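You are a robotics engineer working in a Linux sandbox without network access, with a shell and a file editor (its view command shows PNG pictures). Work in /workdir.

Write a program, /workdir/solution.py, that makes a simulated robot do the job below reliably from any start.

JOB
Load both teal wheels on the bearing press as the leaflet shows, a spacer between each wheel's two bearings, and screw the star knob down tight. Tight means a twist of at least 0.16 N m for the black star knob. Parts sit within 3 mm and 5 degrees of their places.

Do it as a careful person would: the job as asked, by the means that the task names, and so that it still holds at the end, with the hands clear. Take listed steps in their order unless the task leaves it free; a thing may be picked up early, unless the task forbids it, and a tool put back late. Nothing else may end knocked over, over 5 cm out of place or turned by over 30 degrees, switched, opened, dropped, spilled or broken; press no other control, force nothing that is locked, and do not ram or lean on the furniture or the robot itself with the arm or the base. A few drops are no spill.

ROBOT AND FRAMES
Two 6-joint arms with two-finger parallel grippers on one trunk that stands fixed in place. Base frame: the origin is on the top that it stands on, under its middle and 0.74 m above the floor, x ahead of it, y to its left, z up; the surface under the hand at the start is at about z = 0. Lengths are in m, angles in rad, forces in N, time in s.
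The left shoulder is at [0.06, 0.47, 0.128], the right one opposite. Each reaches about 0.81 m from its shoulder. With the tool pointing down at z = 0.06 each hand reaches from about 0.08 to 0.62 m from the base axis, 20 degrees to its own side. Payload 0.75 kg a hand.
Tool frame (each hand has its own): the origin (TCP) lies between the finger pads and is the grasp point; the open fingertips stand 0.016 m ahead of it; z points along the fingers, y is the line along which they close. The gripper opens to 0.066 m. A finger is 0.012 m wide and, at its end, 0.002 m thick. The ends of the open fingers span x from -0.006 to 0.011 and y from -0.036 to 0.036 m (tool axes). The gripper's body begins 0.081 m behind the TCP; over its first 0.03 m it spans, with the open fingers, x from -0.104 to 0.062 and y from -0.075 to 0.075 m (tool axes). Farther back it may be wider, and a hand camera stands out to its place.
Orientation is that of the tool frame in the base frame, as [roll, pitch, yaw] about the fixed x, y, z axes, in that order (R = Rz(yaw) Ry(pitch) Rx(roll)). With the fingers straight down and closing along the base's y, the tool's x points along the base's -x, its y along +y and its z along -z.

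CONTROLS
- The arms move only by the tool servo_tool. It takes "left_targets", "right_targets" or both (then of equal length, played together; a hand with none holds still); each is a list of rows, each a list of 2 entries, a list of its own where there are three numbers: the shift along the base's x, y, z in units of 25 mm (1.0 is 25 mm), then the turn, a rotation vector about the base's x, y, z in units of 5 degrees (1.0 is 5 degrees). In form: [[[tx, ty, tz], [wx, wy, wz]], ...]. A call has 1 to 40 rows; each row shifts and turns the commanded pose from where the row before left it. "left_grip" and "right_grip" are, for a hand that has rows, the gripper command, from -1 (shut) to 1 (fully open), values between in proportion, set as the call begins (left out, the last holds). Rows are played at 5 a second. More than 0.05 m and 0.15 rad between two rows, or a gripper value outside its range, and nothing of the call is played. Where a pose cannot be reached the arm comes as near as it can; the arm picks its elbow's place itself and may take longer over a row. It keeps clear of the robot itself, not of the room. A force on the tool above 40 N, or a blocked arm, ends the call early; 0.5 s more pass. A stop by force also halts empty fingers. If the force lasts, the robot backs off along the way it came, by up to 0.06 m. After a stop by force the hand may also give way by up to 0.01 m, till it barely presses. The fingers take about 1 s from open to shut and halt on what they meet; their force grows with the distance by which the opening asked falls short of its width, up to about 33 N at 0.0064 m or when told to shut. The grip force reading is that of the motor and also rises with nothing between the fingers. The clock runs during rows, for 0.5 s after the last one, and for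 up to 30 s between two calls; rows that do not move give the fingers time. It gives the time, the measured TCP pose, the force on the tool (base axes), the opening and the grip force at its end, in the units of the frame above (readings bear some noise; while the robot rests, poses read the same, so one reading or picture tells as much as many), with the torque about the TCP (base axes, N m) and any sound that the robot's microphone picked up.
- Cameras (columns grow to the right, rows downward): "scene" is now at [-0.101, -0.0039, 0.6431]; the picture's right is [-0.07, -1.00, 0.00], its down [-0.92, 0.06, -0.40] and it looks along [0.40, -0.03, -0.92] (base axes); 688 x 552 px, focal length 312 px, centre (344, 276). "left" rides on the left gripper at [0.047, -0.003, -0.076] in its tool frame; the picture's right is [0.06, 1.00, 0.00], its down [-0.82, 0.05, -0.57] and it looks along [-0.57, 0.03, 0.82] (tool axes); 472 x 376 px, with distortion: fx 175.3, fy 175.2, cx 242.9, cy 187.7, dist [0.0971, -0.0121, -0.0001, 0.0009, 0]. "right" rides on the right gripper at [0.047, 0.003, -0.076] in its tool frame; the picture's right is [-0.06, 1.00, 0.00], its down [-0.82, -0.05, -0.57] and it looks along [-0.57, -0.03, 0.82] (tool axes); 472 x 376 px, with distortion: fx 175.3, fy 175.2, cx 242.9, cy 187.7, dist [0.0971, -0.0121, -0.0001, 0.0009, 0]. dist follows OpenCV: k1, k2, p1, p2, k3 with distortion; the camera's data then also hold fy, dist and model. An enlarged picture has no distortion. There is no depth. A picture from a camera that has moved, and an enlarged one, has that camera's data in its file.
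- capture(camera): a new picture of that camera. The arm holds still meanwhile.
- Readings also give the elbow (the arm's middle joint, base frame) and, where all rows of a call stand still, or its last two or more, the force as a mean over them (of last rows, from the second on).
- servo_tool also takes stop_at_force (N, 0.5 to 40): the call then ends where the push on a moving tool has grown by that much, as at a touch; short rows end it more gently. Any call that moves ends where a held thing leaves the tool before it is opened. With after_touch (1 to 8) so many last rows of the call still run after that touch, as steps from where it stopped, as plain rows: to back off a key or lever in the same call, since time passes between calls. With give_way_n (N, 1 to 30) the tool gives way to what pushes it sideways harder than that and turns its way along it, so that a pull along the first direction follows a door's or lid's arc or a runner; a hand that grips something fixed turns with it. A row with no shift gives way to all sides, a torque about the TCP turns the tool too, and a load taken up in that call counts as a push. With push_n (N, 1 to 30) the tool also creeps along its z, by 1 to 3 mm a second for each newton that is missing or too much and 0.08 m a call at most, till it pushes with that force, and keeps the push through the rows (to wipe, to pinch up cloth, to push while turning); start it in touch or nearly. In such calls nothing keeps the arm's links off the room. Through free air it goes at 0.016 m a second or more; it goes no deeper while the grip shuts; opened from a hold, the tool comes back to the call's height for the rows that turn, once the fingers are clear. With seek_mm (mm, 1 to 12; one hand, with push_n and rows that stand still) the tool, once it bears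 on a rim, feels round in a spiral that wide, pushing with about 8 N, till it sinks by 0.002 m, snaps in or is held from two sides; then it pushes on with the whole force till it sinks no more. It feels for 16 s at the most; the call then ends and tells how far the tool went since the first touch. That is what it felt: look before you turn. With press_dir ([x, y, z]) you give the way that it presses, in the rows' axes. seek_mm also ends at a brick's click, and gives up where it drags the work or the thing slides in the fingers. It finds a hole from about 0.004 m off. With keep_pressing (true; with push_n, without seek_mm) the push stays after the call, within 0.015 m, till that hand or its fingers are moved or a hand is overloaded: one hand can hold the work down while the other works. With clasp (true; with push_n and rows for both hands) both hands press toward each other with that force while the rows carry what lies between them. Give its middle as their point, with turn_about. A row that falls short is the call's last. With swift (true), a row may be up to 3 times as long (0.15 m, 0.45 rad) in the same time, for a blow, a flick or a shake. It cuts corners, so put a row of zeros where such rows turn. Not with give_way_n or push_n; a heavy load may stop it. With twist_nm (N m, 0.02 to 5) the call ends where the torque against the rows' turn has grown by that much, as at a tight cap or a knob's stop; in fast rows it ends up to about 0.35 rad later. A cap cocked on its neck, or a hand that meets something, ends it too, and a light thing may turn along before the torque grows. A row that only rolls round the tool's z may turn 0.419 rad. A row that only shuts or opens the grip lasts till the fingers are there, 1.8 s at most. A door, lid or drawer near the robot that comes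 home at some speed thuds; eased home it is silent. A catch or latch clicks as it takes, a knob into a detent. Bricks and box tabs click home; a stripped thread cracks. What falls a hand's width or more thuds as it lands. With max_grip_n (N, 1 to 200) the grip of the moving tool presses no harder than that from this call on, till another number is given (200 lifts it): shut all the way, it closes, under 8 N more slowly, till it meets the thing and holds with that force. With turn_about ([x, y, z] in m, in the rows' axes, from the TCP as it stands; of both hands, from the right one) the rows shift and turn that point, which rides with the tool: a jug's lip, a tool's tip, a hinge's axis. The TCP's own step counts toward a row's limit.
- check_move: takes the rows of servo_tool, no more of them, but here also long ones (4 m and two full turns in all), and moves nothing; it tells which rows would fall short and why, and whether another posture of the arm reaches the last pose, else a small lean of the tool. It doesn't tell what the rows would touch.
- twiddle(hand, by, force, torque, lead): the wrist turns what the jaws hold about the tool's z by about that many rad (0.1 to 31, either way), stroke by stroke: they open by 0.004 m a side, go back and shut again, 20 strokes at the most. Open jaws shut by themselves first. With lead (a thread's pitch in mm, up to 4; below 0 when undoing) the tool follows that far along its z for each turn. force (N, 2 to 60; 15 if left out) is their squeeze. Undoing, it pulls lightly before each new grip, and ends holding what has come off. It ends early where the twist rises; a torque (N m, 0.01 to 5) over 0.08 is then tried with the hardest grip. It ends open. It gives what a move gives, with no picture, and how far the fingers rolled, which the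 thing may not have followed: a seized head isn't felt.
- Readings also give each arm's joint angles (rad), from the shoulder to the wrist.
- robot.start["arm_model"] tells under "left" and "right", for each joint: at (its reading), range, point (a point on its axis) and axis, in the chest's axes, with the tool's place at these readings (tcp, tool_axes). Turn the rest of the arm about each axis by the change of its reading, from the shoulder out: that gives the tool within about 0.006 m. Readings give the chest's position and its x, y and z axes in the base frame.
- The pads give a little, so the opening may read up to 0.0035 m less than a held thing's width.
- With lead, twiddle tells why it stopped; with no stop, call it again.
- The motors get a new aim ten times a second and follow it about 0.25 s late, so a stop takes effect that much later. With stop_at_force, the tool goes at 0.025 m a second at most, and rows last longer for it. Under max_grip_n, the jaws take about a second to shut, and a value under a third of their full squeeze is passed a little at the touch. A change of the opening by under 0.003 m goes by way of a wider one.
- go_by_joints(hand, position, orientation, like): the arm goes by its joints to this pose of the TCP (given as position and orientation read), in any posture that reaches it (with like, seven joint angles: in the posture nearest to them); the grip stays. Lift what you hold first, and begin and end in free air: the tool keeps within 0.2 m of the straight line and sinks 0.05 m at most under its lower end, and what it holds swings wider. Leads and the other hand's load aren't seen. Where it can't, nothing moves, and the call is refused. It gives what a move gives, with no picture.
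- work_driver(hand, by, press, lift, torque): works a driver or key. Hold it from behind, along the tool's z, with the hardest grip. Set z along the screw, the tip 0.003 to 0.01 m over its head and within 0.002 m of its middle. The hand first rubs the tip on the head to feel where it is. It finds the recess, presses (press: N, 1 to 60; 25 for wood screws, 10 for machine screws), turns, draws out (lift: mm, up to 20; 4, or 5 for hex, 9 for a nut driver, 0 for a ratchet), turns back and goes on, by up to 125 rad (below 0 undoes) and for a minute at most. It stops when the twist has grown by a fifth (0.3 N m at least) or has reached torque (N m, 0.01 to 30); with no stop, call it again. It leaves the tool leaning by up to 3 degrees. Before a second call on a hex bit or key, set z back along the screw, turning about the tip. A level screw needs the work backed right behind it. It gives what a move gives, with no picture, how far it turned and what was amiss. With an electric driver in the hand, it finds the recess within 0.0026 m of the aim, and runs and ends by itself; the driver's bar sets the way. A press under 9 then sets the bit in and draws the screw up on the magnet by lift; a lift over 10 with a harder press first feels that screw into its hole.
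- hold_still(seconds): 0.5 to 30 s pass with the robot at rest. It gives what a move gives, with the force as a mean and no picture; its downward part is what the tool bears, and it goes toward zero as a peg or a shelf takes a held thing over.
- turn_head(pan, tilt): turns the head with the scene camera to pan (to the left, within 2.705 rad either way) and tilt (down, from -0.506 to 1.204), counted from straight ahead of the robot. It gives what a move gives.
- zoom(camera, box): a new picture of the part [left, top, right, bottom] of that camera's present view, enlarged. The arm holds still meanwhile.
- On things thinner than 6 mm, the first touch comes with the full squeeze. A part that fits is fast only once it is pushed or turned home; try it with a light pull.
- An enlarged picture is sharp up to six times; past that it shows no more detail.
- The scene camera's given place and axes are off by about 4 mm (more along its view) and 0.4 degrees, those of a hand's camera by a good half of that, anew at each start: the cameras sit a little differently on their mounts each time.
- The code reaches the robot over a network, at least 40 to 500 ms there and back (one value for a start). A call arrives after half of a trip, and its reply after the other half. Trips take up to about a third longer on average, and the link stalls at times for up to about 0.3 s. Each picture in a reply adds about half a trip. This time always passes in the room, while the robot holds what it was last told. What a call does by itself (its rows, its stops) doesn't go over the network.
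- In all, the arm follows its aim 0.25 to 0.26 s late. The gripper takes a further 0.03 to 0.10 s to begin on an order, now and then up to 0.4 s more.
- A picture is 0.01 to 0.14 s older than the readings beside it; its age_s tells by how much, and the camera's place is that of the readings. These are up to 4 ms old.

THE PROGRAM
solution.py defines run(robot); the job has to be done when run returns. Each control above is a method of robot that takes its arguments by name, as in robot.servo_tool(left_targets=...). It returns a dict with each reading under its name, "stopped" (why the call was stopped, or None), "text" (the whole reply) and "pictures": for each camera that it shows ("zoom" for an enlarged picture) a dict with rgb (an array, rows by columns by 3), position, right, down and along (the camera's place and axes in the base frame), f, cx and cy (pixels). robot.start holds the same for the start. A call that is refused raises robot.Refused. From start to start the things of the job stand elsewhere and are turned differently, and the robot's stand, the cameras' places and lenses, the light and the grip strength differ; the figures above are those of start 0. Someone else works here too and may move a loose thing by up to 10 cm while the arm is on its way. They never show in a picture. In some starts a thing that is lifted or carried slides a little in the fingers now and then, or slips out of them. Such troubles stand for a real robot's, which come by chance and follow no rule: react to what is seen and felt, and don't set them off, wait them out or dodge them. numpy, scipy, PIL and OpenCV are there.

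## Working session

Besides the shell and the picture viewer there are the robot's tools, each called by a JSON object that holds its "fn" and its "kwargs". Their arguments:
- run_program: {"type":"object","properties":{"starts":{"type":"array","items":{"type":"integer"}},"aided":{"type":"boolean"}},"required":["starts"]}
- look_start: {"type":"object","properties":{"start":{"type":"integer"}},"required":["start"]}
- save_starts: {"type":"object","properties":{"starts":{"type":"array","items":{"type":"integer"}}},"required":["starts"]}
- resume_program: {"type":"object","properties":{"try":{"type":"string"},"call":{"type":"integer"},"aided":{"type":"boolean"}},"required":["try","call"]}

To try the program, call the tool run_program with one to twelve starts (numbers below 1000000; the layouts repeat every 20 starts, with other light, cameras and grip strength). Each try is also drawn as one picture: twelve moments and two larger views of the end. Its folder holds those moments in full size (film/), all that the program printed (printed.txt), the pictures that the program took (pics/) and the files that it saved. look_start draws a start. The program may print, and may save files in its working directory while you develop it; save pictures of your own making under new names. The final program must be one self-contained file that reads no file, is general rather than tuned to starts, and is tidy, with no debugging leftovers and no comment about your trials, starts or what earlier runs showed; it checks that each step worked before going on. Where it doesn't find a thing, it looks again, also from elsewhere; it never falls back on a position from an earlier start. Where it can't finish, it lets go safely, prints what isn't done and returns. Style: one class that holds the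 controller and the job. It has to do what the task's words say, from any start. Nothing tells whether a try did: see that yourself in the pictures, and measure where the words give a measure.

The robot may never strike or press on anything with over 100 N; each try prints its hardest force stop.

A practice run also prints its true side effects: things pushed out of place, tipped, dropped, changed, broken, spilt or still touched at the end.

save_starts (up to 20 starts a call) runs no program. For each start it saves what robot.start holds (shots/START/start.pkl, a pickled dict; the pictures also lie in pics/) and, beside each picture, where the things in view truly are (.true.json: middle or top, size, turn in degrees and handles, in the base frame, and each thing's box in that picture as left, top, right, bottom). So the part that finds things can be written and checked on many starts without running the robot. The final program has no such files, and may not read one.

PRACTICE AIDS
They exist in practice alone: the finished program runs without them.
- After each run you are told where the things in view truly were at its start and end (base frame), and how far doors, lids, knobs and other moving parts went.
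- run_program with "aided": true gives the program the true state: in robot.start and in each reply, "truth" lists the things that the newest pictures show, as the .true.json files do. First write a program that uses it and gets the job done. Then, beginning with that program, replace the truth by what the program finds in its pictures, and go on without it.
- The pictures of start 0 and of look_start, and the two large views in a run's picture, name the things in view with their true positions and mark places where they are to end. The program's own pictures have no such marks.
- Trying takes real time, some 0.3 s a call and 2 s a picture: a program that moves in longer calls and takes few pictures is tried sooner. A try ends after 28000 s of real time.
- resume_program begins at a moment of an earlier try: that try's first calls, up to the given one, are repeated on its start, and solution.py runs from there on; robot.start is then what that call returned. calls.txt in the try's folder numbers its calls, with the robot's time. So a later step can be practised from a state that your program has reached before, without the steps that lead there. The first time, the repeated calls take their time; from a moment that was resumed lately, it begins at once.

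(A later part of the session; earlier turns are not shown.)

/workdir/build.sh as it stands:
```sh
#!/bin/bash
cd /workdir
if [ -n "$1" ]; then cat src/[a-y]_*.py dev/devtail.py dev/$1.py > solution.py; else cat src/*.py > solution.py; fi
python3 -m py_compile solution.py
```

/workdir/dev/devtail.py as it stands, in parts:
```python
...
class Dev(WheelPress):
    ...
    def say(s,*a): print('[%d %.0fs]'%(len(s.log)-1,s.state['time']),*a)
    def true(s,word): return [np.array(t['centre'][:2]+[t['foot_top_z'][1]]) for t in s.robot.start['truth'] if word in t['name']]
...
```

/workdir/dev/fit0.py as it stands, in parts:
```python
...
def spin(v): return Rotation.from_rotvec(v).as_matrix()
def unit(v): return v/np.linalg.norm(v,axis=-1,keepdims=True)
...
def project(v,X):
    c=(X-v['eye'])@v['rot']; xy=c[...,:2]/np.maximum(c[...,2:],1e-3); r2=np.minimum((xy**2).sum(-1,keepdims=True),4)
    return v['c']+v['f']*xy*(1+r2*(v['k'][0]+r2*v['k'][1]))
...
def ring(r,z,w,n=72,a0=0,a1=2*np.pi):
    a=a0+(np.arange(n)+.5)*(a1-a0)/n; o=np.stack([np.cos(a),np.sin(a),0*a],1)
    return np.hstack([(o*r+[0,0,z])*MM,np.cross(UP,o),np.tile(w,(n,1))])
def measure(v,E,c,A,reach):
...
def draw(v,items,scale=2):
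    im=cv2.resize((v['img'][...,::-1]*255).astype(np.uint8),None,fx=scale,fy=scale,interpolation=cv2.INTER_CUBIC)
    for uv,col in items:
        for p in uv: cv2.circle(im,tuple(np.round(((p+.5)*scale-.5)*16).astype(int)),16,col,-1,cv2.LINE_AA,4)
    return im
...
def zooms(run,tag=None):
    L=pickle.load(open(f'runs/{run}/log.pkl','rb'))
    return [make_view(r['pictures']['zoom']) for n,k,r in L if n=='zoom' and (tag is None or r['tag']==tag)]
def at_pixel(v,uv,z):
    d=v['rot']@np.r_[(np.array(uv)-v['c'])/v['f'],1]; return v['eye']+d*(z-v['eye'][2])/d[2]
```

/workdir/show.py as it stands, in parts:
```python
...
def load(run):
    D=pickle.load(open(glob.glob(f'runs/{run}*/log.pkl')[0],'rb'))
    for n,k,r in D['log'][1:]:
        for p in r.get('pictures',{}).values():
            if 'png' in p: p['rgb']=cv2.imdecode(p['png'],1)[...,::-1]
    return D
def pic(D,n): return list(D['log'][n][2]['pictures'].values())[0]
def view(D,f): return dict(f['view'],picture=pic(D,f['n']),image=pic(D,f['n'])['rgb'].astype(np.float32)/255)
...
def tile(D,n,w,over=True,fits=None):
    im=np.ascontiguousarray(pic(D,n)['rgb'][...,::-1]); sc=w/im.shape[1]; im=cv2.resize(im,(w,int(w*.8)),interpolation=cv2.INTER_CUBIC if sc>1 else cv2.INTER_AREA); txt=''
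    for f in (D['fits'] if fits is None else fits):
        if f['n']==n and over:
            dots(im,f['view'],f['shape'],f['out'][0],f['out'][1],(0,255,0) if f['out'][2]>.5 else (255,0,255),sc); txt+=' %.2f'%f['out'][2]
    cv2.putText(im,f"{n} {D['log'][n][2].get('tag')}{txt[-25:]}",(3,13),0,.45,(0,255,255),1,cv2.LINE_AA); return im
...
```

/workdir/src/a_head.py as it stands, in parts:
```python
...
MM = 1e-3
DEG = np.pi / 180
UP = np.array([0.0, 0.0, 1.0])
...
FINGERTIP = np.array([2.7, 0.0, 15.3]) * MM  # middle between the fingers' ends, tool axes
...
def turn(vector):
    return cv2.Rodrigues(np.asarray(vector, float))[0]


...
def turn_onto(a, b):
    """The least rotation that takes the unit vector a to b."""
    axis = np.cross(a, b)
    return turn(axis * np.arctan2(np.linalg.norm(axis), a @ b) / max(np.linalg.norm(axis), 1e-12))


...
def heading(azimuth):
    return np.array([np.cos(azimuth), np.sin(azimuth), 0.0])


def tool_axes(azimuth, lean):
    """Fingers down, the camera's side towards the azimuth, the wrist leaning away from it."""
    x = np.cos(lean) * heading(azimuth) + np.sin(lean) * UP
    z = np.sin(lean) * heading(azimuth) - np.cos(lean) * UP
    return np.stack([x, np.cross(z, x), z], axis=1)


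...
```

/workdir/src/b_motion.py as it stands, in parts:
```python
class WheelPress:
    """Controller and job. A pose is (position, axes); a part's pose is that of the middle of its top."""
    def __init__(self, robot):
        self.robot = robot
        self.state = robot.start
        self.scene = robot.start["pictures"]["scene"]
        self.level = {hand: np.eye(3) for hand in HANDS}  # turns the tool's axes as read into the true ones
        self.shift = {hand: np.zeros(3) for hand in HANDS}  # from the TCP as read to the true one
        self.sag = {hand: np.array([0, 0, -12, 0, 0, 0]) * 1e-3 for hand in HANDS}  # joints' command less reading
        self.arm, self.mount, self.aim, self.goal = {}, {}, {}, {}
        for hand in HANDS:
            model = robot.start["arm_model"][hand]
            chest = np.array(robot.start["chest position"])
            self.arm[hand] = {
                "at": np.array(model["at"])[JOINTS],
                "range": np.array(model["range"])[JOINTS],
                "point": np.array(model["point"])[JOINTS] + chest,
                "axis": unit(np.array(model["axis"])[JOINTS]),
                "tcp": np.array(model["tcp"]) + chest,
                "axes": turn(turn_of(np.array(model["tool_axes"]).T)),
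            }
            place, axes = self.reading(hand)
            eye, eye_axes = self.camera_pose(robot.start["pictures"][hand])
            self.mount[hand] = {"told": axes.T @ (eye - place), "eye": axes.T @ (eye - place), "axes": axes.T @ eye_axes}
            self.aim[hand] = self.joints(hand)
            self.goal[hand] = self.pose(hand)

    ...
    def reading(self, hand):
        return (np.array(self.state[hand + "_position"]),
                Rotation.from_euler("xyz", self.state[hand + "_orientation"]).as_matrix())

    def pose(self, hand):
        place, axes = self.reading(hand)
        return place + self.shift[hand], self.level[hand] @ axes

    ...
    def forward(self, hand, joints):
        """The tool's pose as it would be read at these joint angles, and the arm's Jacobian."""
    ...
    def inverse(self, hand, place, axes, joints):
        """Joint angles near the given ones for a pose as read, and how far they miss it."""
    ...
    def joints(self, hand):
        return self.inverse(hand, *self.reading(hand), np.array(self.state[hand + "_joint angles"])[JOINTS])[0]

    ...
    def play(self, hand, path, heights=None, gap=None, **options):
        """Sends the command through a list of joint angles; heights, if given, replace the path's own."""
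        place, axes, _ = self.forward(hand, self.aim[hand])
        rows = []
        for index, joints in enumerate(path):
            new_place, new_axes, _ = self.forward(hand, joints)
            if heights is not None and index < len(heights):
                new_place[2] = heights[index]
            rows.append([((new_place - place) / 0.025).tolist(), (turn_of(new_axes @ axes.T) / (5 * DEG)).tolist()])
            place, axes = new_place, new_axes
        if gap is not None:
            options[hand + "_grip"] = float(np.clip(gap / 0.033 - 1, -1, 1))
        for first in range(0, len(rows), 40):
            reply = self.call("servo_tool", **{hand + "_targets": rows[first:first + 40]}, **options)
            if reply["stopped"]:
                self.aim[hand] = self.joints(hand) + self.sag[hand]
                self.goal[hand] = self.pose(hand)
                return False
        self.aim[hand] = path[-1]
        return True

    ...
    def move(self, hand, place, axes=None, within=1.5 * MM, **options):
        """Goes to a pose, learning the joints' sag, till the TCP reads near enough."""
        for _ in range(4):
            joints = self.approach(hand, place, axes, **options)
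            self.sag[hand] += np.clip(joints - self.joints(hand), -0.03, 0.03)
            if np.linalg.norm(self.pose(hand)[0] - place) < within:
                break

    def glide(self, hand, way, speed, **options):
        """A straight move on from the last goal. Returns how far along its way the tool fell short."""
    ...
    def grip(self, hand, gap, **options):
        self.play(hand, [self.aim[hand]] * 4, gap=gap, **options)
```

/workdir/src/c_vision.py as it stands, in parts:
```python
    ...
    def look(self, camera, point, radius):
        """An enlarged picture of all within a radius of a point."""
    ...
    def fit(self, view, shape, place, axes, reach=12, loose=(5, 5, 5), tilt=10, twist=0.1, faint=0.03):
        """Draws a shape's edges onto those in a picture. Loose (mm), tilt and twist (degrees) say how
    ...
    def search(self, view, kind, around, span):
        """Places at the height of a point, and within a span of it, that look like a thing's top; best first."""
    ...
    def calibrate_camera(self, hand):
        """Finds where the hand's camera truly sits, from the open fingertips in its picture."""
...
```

View /workdir/m.png

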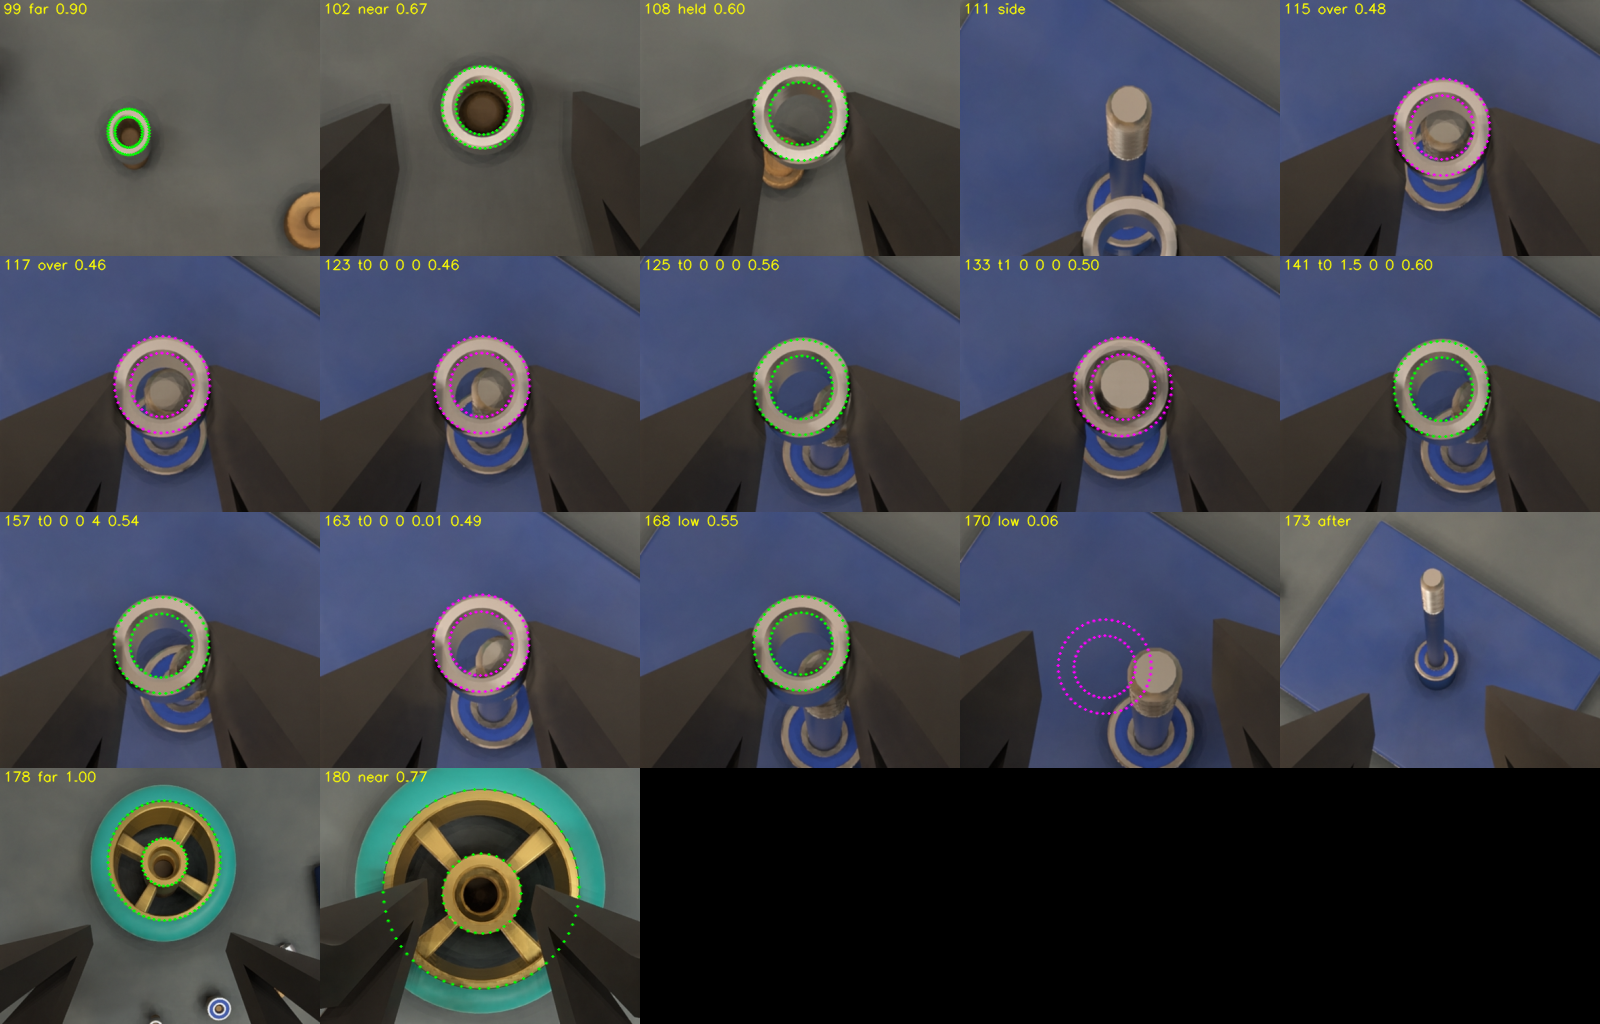

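```bash
cd /workdir; cat > t7.py <<'EOF'
from show import *
np.set_printoptions(precision=1,suppress=True,linewidth=200)
D=load(sys.argv[1]); h=sys.argv[2]
class R: start=D['log'][0][2]
g=WheelPress(R); prev=None
for i,(n,k,r) in enumerate(D['log']):
    if n=='servo_tool' and h+'_targets' in k:
        g.state=r; q=g.joints(h); p=g.reading(h)[0]; pa=g.forward(h,q)[0]
        rows=np.array(k[h+'_targets']); 
        cmd=np.array(R.start[h+'_position']) if prev is None else prev[0]; Rc=g.forward(h,g.aim[h])[1] if prev is None else prev[1]
        for t,w in rows: cmd=cmd+t*.025; Rc=turn(w*5*DEG)@Rc
        if r['stopped']: cmd,Rc=g.reading(h)
        qc=g.inverse(h,cmd,Rc,q)[0]
        if int(sys.argv[3])<=i<=int(sys.argv[4]): print(i,len(rows),'cmd',cmd*1000,'read-cmd',(p-cmd)*1000,'qc-q',(qc-q)*1000,'F',r[h+'_wrist_force'],r[h+'_finger_gap'])
        prev=(cmd,Rc)
EOF
python3 t7.py 013 left 17 53; python3 t7.py 013 left 179 183
```

```text
17 9 cmd [229.8  12.6 160.8] read-cmd [0.6 1.6 2.8] qc-q [ -2.9  -9.5  27.9   5.5 -47.2  -9.4] F [0.3, -1.4, 3.5] 0.0208
19 6 cmd [246.5  -5.4 147.8] read-cmd [0.1 1.9 3.9] qc-q [ -2.4  -7.1  29.6   1.9 -50.5   0.1] F [0.1, -1.5, 2.4] 0.0208
20 6 cmd [246.7  -5.6 146.4] read-cmd [0.6 2.8 0.8] qc-q [ -0.5  -9.8  24.5   0.3 -47.6   5.2] F [-1.8, 5.7, -0.6] 0.0208
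21 6 cmd [246.3  -6.5 149.4] read-cmd [1.3 1.9 4.2] qc-q [  0.2  -8.6  33.    0.  -52.9   4.4] F [0.6, -1.9, 3.8] 0.0208
22 6 cmd [245.6  -5.6 146.1] read-cmd [0.9 2.4 3.9] qc-q [ -0.   -3.9  24.    0.9 -43.8   0.6] F [0.5, -0.9, 3.4] 0.0208
24 6 cmd [247.   -6.7 146.4] read-cmd [0.1 1.9 3.8] qc-q [ -3.7  -6.8  28.    6.4 -49.3  -5.6] F [0.6, -2.4, 3.7] 0.0208
26 6 cmd [247.5  -5.6 146.4] read-cmd [0.4 2.7 3.1] qc-q [ -2.4  -4.1  21.4   6.6 -43.7  -5.5] F [-0.3, -1.9, 3.7] 0.0208
27 6 cmd [247.5  -5.6 146.4] read-cmd [0.2 2.3 0.7] qc-q [ -2.  -11.2  26.1   2.5 -48.5   1.1] F [-1.2, 4.1, 0.0] 0.0208
28 6 cmd [248.1  -5.5 149.6] read-cmd [1.5 2.1 2.5] qc-q [  0.3  -8.8  27.3   2.9 -46.4  -0.9] F [0.0, 1.6, 0.7] 0.0208
29 6 cmd [246.8  -5.4 147.7] read-cmd [0.7 2.1 4.4] qc-q [ -1.3  -4.8  26.8   2.9 -46.5   0.9] F [-0.2, -1.3, 3.5] 0.0208
30 6 cmd [247.6  -5.3 145.9] read-cmd [0.4 2.4 3.4] qc-q [ -3.4  -7.1  27.6   7.2 -50.6  -4.7] F [-0.1, -1.8, 3.9] 0.0208
32 15 cmd [247.7  -5.2 126. ] read-cmd [-0.1  1.7  3.9] qc-q [ -2.3  -4.2  25.4  -0.4 -46.3   3.4] F [1.3, -0.6, 3.3] 0.0206
34 11 cmd [248.1  -5.8 161.9] read-cmd [ -0.9   3.6 -14.2] qc-q [ -5.1 -33.5  14.9   8.5 -45.8  -8.6] F [-0.2, 0.5, -4.8] 0.0206
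35 6 cmd [248.7  -6.2 146.9] read-cmd [-0.   1.2  4. ] qc-q [ -3.2  -7.   29.1   3.1 -47.1  -3.1] F [0.0, -2.1, 4.0] 0.0206
36 6 cmd [249.1  -5.1 146.2] read-cmd [0.2 1.2 3.8] qc-q [ -3.   -7.9  29.5   3.7 -47.2  -5.4] F [0.8, -1.2, 4.7] 0.0206
38 15 cmd [248.6  -4.7 125.6] read-cmd [-0.9  1.   4.2] qc-q [ -7.2  -8.1  32.2   7.3 -55.4  -3.6] F [0.2, -0.3, 3.6] 0.0206
40 11 cmd [249.1  -5.3 161.5] read-cmd [ -2.    2.5 -13.6] qc-q [ -8.4 -36.1  20.8   9.8 -50.4  -7.2] F [-0.2, 0.7, -5.2] 0.0206
41 6 cmd [249.1  -3.2 146.5] read-cmd [0.  0.3 3.7] qc-q [ -5.2 -11.1  33.7   7.6 -49.9  -4.9] F [0.3, -0.4, 2.5] 0.0206
42 6 cmd [249.3  -2.4 146.6] read-cmd [-0.7  0.2  2.2] qc-q [ -5.3 -13.2  33.1   3.6 -49.5  -2.8] F [-0.7, 1.0, 1.0] 0.0206
43 6 cmd [249.9  -2.3 148. ] read-cmd [-1.4  1.3  1.6] qc-q [ -8.  -12.5  30.3   8.3 -53.4  -7.5] F [-2.2, 4.0, 0.8] 0.0206
44 6 cmd [250.8  -3.3 148.8] read-cmd [-0.8  1.1  3.5] qc-q [ -7.6  -8.7  29.6  11.8 -50.4 -14.9] F [0.3, -1.6, 3.2] 0.0206
46 15 cmd [249.8  -2.8 125.8] read-cmd [-1.7 -0.6  3.5] qc-q [-10.5 -12.5  36.   10.3 -55.1 -13.5] F [-0.4, -1.6, 3.1] 0.0206
48 11 cmd [250.2  -3.5 161.7] read-cmd [ -2.8   1.6 -14.5] qc-q [-11.1 -39.7  23.2  11.8 -51.4 -17.5] F [0.6, 1.4, -4.9] 0.0206
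49 6 cmd [247.5  -3.1 146.7] read-cmd [-1.  -0.1  1.9] qc-q [ -8.6 -17.3  38.5   9.7 -57.2 -13.9] F [-0.3, 3.3, 0.6] 0.0206
50 6 cmd [247.8  -1.8 148.4] read-cmd [-0.4  0.1  2.4] qc-q [ -7.1 -13.5  33.3  10.4 -49.7  -7.1] F [0.6, -1.3, 2.2] 0.0206
51 6 cmd [247.2  -2.  147.8] read-cmd [-0.5  0.1  3. ] qc-q [ -7.3 -11.1  30.7  11.3 -46.4 -13.5] F [0.0, -1.7, 3.0] 0.0206
52 6 cmd [247.3  -2.1 147.3] read-cmd [-1.4 -0.1  1.2] qc-q [ -7.7 -15.5  33.2   6.  -50.   -8.9] F [0.0, 2.1, 0.8] 0.0206
179 8 cmd [325.3 203.7  72.7] read-cmd [-1.2 -3.5  4.1] qc-q [-11.4 -13.2  38.2 -20.4 -55.5   9.1] F [-0.2, -1.4, 4.2] 0.0387
181 6 cmd [323.5 202.6  51.5] read-cmd [ 2.5 -7.  17. ] qc-q [-10.8  15.1  47.5 -21.3 -59.4  29.3] F [-4.6, 4.6, 22.5] 0.039
182 6 cmd [326.1 195.8  68.5] read-cmd [0. 0. 0.] qc-q [0. 0. 0. 0. 0. 0.] F [-2.4, 0.9, 3.1] 0.0386
```

```bash
cd /workdir; python3 - <<'EOF'
from show import *
D=load('013')
for i in(179,181,182): print(i,D['log'][i][2]['left_torque'],D['log'][i][2]['left_wrist_force'],D['log'][i][2]['goal']['left'][0],D['log'][i][2]['left_position'])
print(D['log'][182][2]['text'][:900])
EOF
ls runs/013_start0/film
```

```text
179 [0.16, 0.02, 0.08] [-0.2, -1.4, 4.2] [0.32165002 0.1898171  0.07940663] [0.3241, 0.2002, 0.0768]
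181 [0.29, -0.01, 0.11] [-4.6, 4.6, 22.5] [0.32111451 0.18926025 0.05786446] [0.326, 0.1956, 0.0685]
182 [-0.03, -0.02, 0.0] [-2.4, 0.9, 3.1] [0.32111451 0.18926025 0.05786446] [0.3261, 0.1958, 0.0685]
time: 326.7
left_position: [0.3261, 0.1958, 0.0685]
left_orientation: [-3.138, -0.459, 0.005]
left_wrist_force: [-2.4, 0.9, 3.1]
left_torque: [-0.03, -0.02, 0.0]
left_finger_gap: 0.0386
left_grip_force: 0.1
left_joint angles: [0.998, 0.082, 0.0, 2.11, -0.567, 0.777, -1.763]
left_elbow: [0.1058, 0.3992, 0.4211]
right_position: [0.3237, -0.4328, 0.2398]
right_orientation: [-3.049, -0.541, -0.648]
right_wrist_force: [-0.7, -1.9, -1.7]
right_torque: [0.09, -0.16, 0.09]
right_finger_gap: 0.0245
right_grip_force: 0.1
right_joint angles: [0.457, -0.562, 0.0, 2.143, -0.456, 1.243, -1.984]
right_elbow: [-0.037, -0.5156, 0.4131]
left joints allow a turn about the tool's z of: [1.222, -4.712]
chest position: [-0.0002, 0.0001, 0.128]
chest axes: [[1.0, 0.0, 0.0001], [0.0, 1.0, 0.0], [-0.0001, 0.0, 1.0]]
head pan, tilt: [-0.066, 1.162]
stops so far: 3, the hardest at 49 N
stopped in row 6 (left hand)
00_0s.png
01_23s.png
02_43s.png
03_69s.png
04_88s.png
05_110s.png
06_133s.png
07_158s.png
08_188s.png
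09_235s.png
10_276s.png
11_327s.png
```

View /workdir/runs/013_start0/film.png

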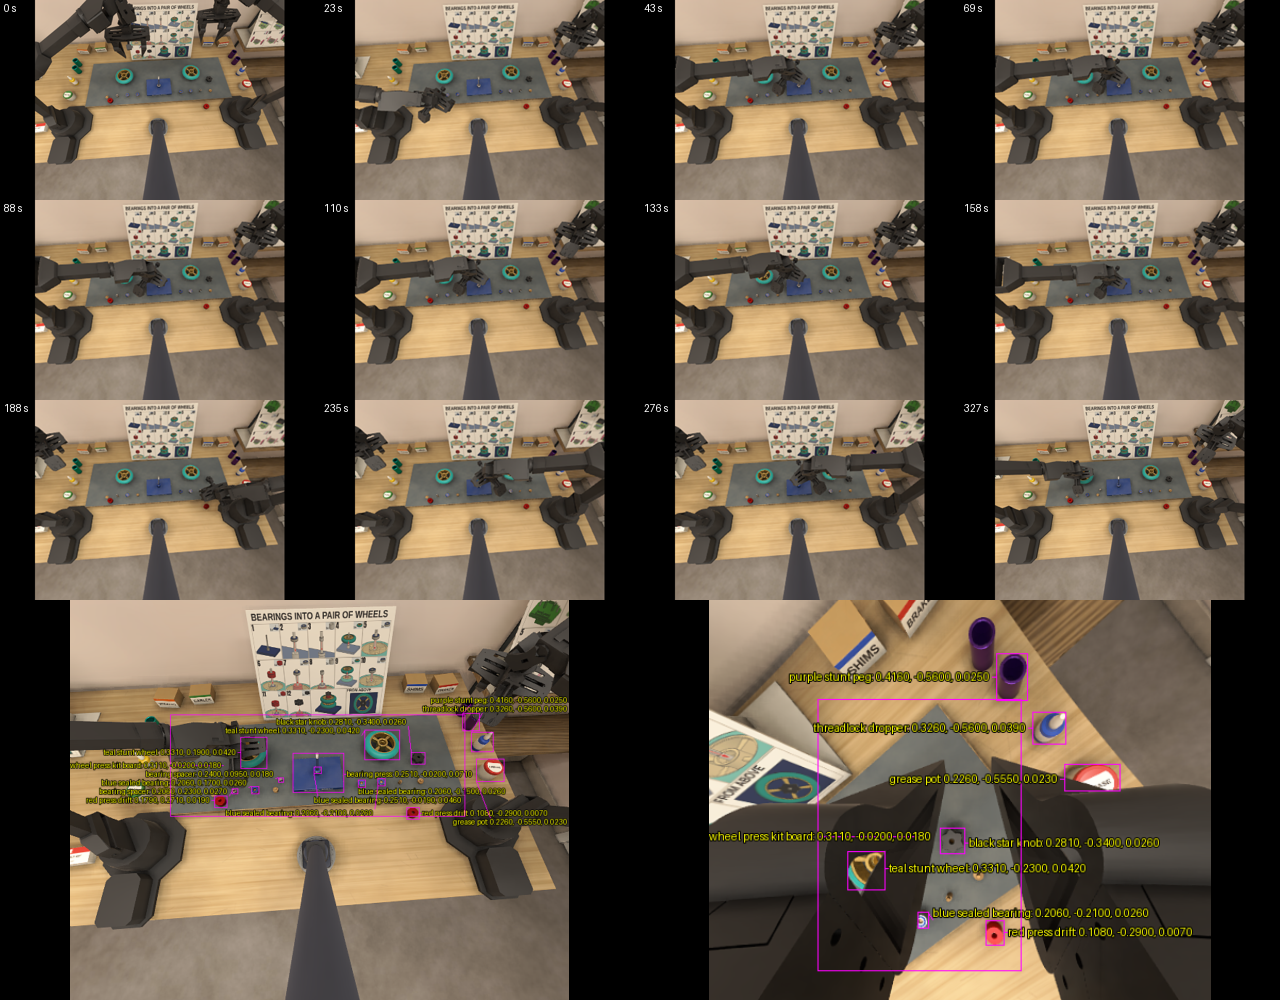

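```bash
cd /workdir; python3 - <<'EOF'
s=open('src/b_motion.py').read()
s=s.replace('''                self.aim[hand] = self.joints(hand) + self.sag[hand]
''','''                self.aim[hand] = self.joints(hand)
''')
open('src/b_motion.py','w').write(s)
EOF
cat > dev/x3.py <<'EOF'
def experiment(g):
    h='left'
    b=sorted(g.true('stunt wheel'),key=lambda p:-p[1])[0]
    R=tool_axes(np.pi,0)
    g.move(h,b+[0,0,.15],R,within=.03)
    g.move(h,b+[0,0,.08],R,within=.003); g.calibrate_camera(h)
    for i in range(2):
        v=g.look(h,b,.08 if i==0 else .05); c=g.search(v,'wheel',b,.025)
        p,A,sh=g.fit(v,'wheel',c[0][0],np.eye(3),loose=(10,10,10)); g.say('far',(p-b)*1000,A[:2,2]/DEG,sh)
        g.level[h]=turn_onto(A[:,2],UP)@g.level[h]
        p=v['tool'][0]+turn_onto(A[:,2],UP)@(p-v['tool'][0])
        g.shift[h]+=b-p; g.goal[h]=g.pose(h)
        g.move(h,b+[0,0,.035],R)
    g.grip(h,0)
    for r,a in((0,0),(14,90),(22,90),(28,90),(28,135),(28,112),(32,90),(38,90),(45,90),(28,-90)):
        g.move(h,b+heading(a*DEG)*r*MM-R@FINGERTIP+UP*.008,R,within=.002)
        f0=g.state[h+'_wrist_force']
        g.glide(h,-UP*.024,.01,stop_at_force=4)
        P,Rr=g.pose(h); g.say(r,a,'tip at',(P+Rr@FINGERTIP-b)*1000,f0,g.state[h+'_wrist_force'])
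        if r in(0,28): g.look(h,b,.05)
        g.glide(h,UP*.04,.04)
EOF
./build.sh x3
```

```text
(no output)
```

{"fn": "run_program", "kwargs": {"starts": [0], "aided": true}}

```text
start 0: the program ran to its end; ended at 91 s after 48 calls; force stops 0; side effects: none; picture: runs/014_start0/film.png
truly, at the start (base frame, m): bearing press middle [0.251, -0.02, 0.071], turned -90.0 degrees; blue sealed bearing middle [0.206, 0.11, 0.026], turned -90.0 degrees; bearing spacer middle [0.206, 0.23, 0.027], turned -90.0 degrees; teal stunt wheel middle [0.331, 0.19, 0.042], turned -90.0 degrees; blue sealed bearing middle [0.206, 0.17, 0.026], turned -90.0 degrees; red press drift middle [0.179, 0.271, 0.019], turned -61.0 degrees; blue sealed bearing middle [0.206, -0.15, 0.026], turned -90.0 degrees; bearing spacer middle [0.206, -0.27, 0.027], turned -90.0 degrees; teal stunt wheel middle [0.331, -0.23, 0.042], turned -90.0 degrees; blue sealed bearing middle [0.206, -0.21, 0.026], turned -90.0 degrees; red press drift middle [0.108, -0.29, 0.007], turned 45.0 degrees; black star knob middle [0.281, -0.34, 0.026], turned -90.0 degrees; wheel press kit board middle [0.311, -0.02, 0.018], turned -90.0 degrees; wheel press leaflet middle [0.582, -0.056, 0.133], turned -91.0 degrees; threadlock dropper middle [0.326, -0.56, 0.039], turned 90.0 degrees; purple stunt peg middle [0.416, -0.56, 0.025], turned 90.0 degrees
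truly, at the end (base frame, m): bearing press middle [0.251, -0.02, 0.071], turned -90.0 degrees; blue sealed bearing middle [0.206, 0.11, 0.026], turned -90.0 degrees; bearing spacer middle [0.206, 0.23, 0.027], turned -90.0 degrees; teal stunt wheel middle [0.33, 0.191, 0.042], turned -79.0 degrees; blue sealed bearing middle [0.206, 0.17, 0.026], turned -90.0 degrees; red press drift middle [0.179, 0.271, 0.019], turned -61.0 degrees; blue sealed bearing middle [0.206, -0.15, 0.026], turned -90.0 degrees; bearing spacer middle [0.206, -0.27, 0.027], turned -90.0 degrees; teal stunt wheel middle [0.331, -0.23, 0.042], turned -90.0 degrees; blue sealed bearing middle [0.206, -0.21, 0.026], turned -90.0 degrees; red press drift middle [0.108, -0.29, 0.007], turned 45.0 degrees; black star knob middle [0.281, -0.34, 0.026], turned -90.0 degrees; wheel press kit board middle [0.311, -0.02, 0.018], turned -90.0 degrees; wheel press leaflet middle [0.582, -0.056, 0.133], turned -91.0 degrees; lube dropper middle [0.326, 0.51, 0.039], turned 90.0 degrees; teal stunt peg middle [0.416, 0.51, 0.025], turned 90.0 degrees
 [-0.2, 0.8, -1.7]
[46 89s] 28 -90 tip at [ -0.23 -29.18 -15.68] [1.1, -0.6, 3.7] [2.5, -2.1, 4.5]
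```

```bash
cd /workdir; grep -v '^ *$' runs/014_start0/printed.txt | cut -c1-250
```

```text
[4 5s] far [-2.53  5.11  1.17] [2.86 0.39] 1.0
[6 7s] far [-0.31 -0.69  0.2 ] [-0.03  0.04] 0.9791666666666666
  [10] STOP servo_tool stopped in row 14 (left hand): the force on the tool changed by as much as was asked; the commanded pose now lies on the row's line, as far along as the tool got
[10 17s] 0 0 tip at [ -0.39  -1.3  -13.09] [0.3, 0.5, 0.7] [0.3, -1.0, 1.8]
  [15] STOP servo_tool stopped in row 6 (left hand): the force on the tool changed by as much as was asked; the commanded pose now lies on the row's line, as far along as the tool got
[15 25s] 14 90 tip at [-0.45 13.18  1.02] [1.2, -1.3, 2.8] [-0.3, 0.4, -0.7]
  [19] STOP servo_tool stopped in row 14 (left hand): the force on the tool changed by as much as was asked; the commanded pose now lies on the row's line, as far along as the tool got
[19 34s] 22 90 tip at [  0.45  22.07 -13.08] [1.7, -1.1, 2.9] [-0.2, 0.2, 0.1]
[23 43s] 28 90 tip at [ -0.09  27.87 -14.69] [0.9, 0.1, 2.6] [1.6, -0.5, 4.2]
  [27] STOP servo_tool stopped in row 9 (left hand): the force on the tool changed by as much as was asked; the commanded pose now lies on the row's line, as far along as the tool got
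[27 50s] 28 135 tip at [-21.37  19.75  -4.27] [-0.3, 0.0, 2.6] [-0.6, -0.9, -1.0]
[32 59s] 28 112 tip at [-10.84  25.79 -14.28] [1.1, -0.8, 4.4] [1.2, -0.6, 3.7]
[36 67s] 32 90 tip at [ -0.26  31.51 -14.99] [1.6, -0.3, 2.2] [2.0, -0.5, 4.7]
  [39] STOP servo_tool stopped in row 7 (left hand): the force on the tool changed by as much as was asked; the commanded pose now lies on the row's line, as far along as the tool got
[39 73s] 38 90 tip at [-0.35 38.15  0.02] [1.2, -0.3, 3.0] [-0.9, 0.6, -1.4]
  [43] STOP servo_tool stopped in row 7 (left hand): the force on the tool changed by as much as was asked; the commanded pose now lies on the row's line, as far along as the tool got
[43 81s] 45 90 tip at [-0.77 45.47 -1.57] [-0.3, 0.7, 2.3] [-0.2, 0.8, -1.7]
[46 89s] 28 -90 tip at [ -0.23 -29.18 -15.68] [1.1, -0.6, 3.7] [2.5, -2.1, 4.5]
```

```bash
cd /workdir; python3 - <<'EOF'
from show import *
D=load('013'); ims=[]
for n in(99,102,108,115,133):
    f=[f for f in D['fits'] if f['n']==n][0]; v=view(D,f); p=f['out'][0]
    d=np.linalg.norm(v['eye']-p); s=int(v['f']*.018/d)
    ims.append(cv2.resize(cv2.getRectSubPix(np.ascontiguousarray(pic(D,n)['rgb'][...,::-1]),(s,s),tuple(map(float,project(v,p)))),(310,310),interpolation=cv2.INTER_CUBIC))
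top=np.hstack(ims)
exec(open('dev/fit0.py').read())
from scipy.optimize import least_squares
V=zooms('011_start0','knob'); k=472/330
poses=[at_pixel(v,np.array(uv)*k,.036) for v,uv in zip(V,[(155,145),(482-330,144),(799-660,118)])]
def star(rs,eye,H=16):
    a=np.arange(24)*np.pi/12; r=np.tile([rs[0],rs[1],rs[2],rs[1]],6); P=np.stack([r*np.cos(a),r*np.sin(a),0*a],1); E=[]
    for A,B in zip(P,np.roll(P,-1,0)):
        t=unit(B-A); n=np.cross(t,UP); vis=(eye/MM-A)@n>0
        for s in(.25,.5,.75): E.append(np.r_[(A+s*(B-A)-UP*H*vis)*MM,t,-np.ones(3)/2])
    return np.vstack([E,ring(rs[3],0,-np.ones(3)/2,24)])
def pose(x,i): return poses[i]+x[5+6*i:8+6*i]*MM,spin(np.r_[x[8+6*i:10+6*i],0]*.01)@spin(UP*x[10+6*i]*.01)
x=np.r_[18.6,16.3,14.3,4.2,16,np.zeros(18)]
for i,(v,uv) in enumerate(zip(V,[(127,52),(479-330,55),(765-660,175)])):
    d=at_pixel(v,np.array(uv)*k,.036)-poses[i]; x[10+6*i]=np.arctan2(d[1],d[0])*100
for reach in(14,10,8,5,3,3):
    eyes=[pose(x,i)[1].T@(v['eye']-pose(x,i)[0]) for i,v in enumerate(V)]
    M=[measure(v,star(x,eyes[i],x[4]),*pose(x,i),reach) for i,v in enumerate(V)]
    def f(y): return np.concatenate([np.clip(m[1]/.01,0,1)*(((project(v,pose(y,i)[0]+star(y,eyes[i],y[4])[:,:3]@pose(y,i)[1].T)-m[4])*m[5]).sum(1)-m[0]) for i,(v,m) in enumerate(zip(V,M))]+[[(y[0]-18.6)*50],(y-x)*.3])
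    r=least_squares(f,x,loss='soft_l1',f_scale=reach/5); x=r.x
print(x[:5],x[5:].reshape(3,6),[np.median(m[1]) for m in M],np.median(np.abs(r.fun)))
bot=np.hstack([cv2.resize(draw(v,[(project(v,pose(x,i)[0]+star(x,eyes[i],x[4])[:,:3]@pose(x,i)[1].T),(0,255,0))],2),(516,411),interpolation=cv2.INTER_AREA) for i,v in enumerate(V)])
cv2.imwrite('m.png',np.vstack([top[:,:1548],bot]))
EOF
```

```text
[18.6   16.112 13.397  4.02  11.527] [[  -0.284    0.167    9.672   -1.728    0.68  -260.047]
 [  -3.349   -2.051    5.949    1.108   -4.267 -260.324]
 [  -5.587   -7.641    9.885   -5.131    2.696   52.324]] [np.float64(0.05890109664195004), np.float64(0.07409650649953117), np.float64(0.06936317375636672)] 0.6544060906018432
```

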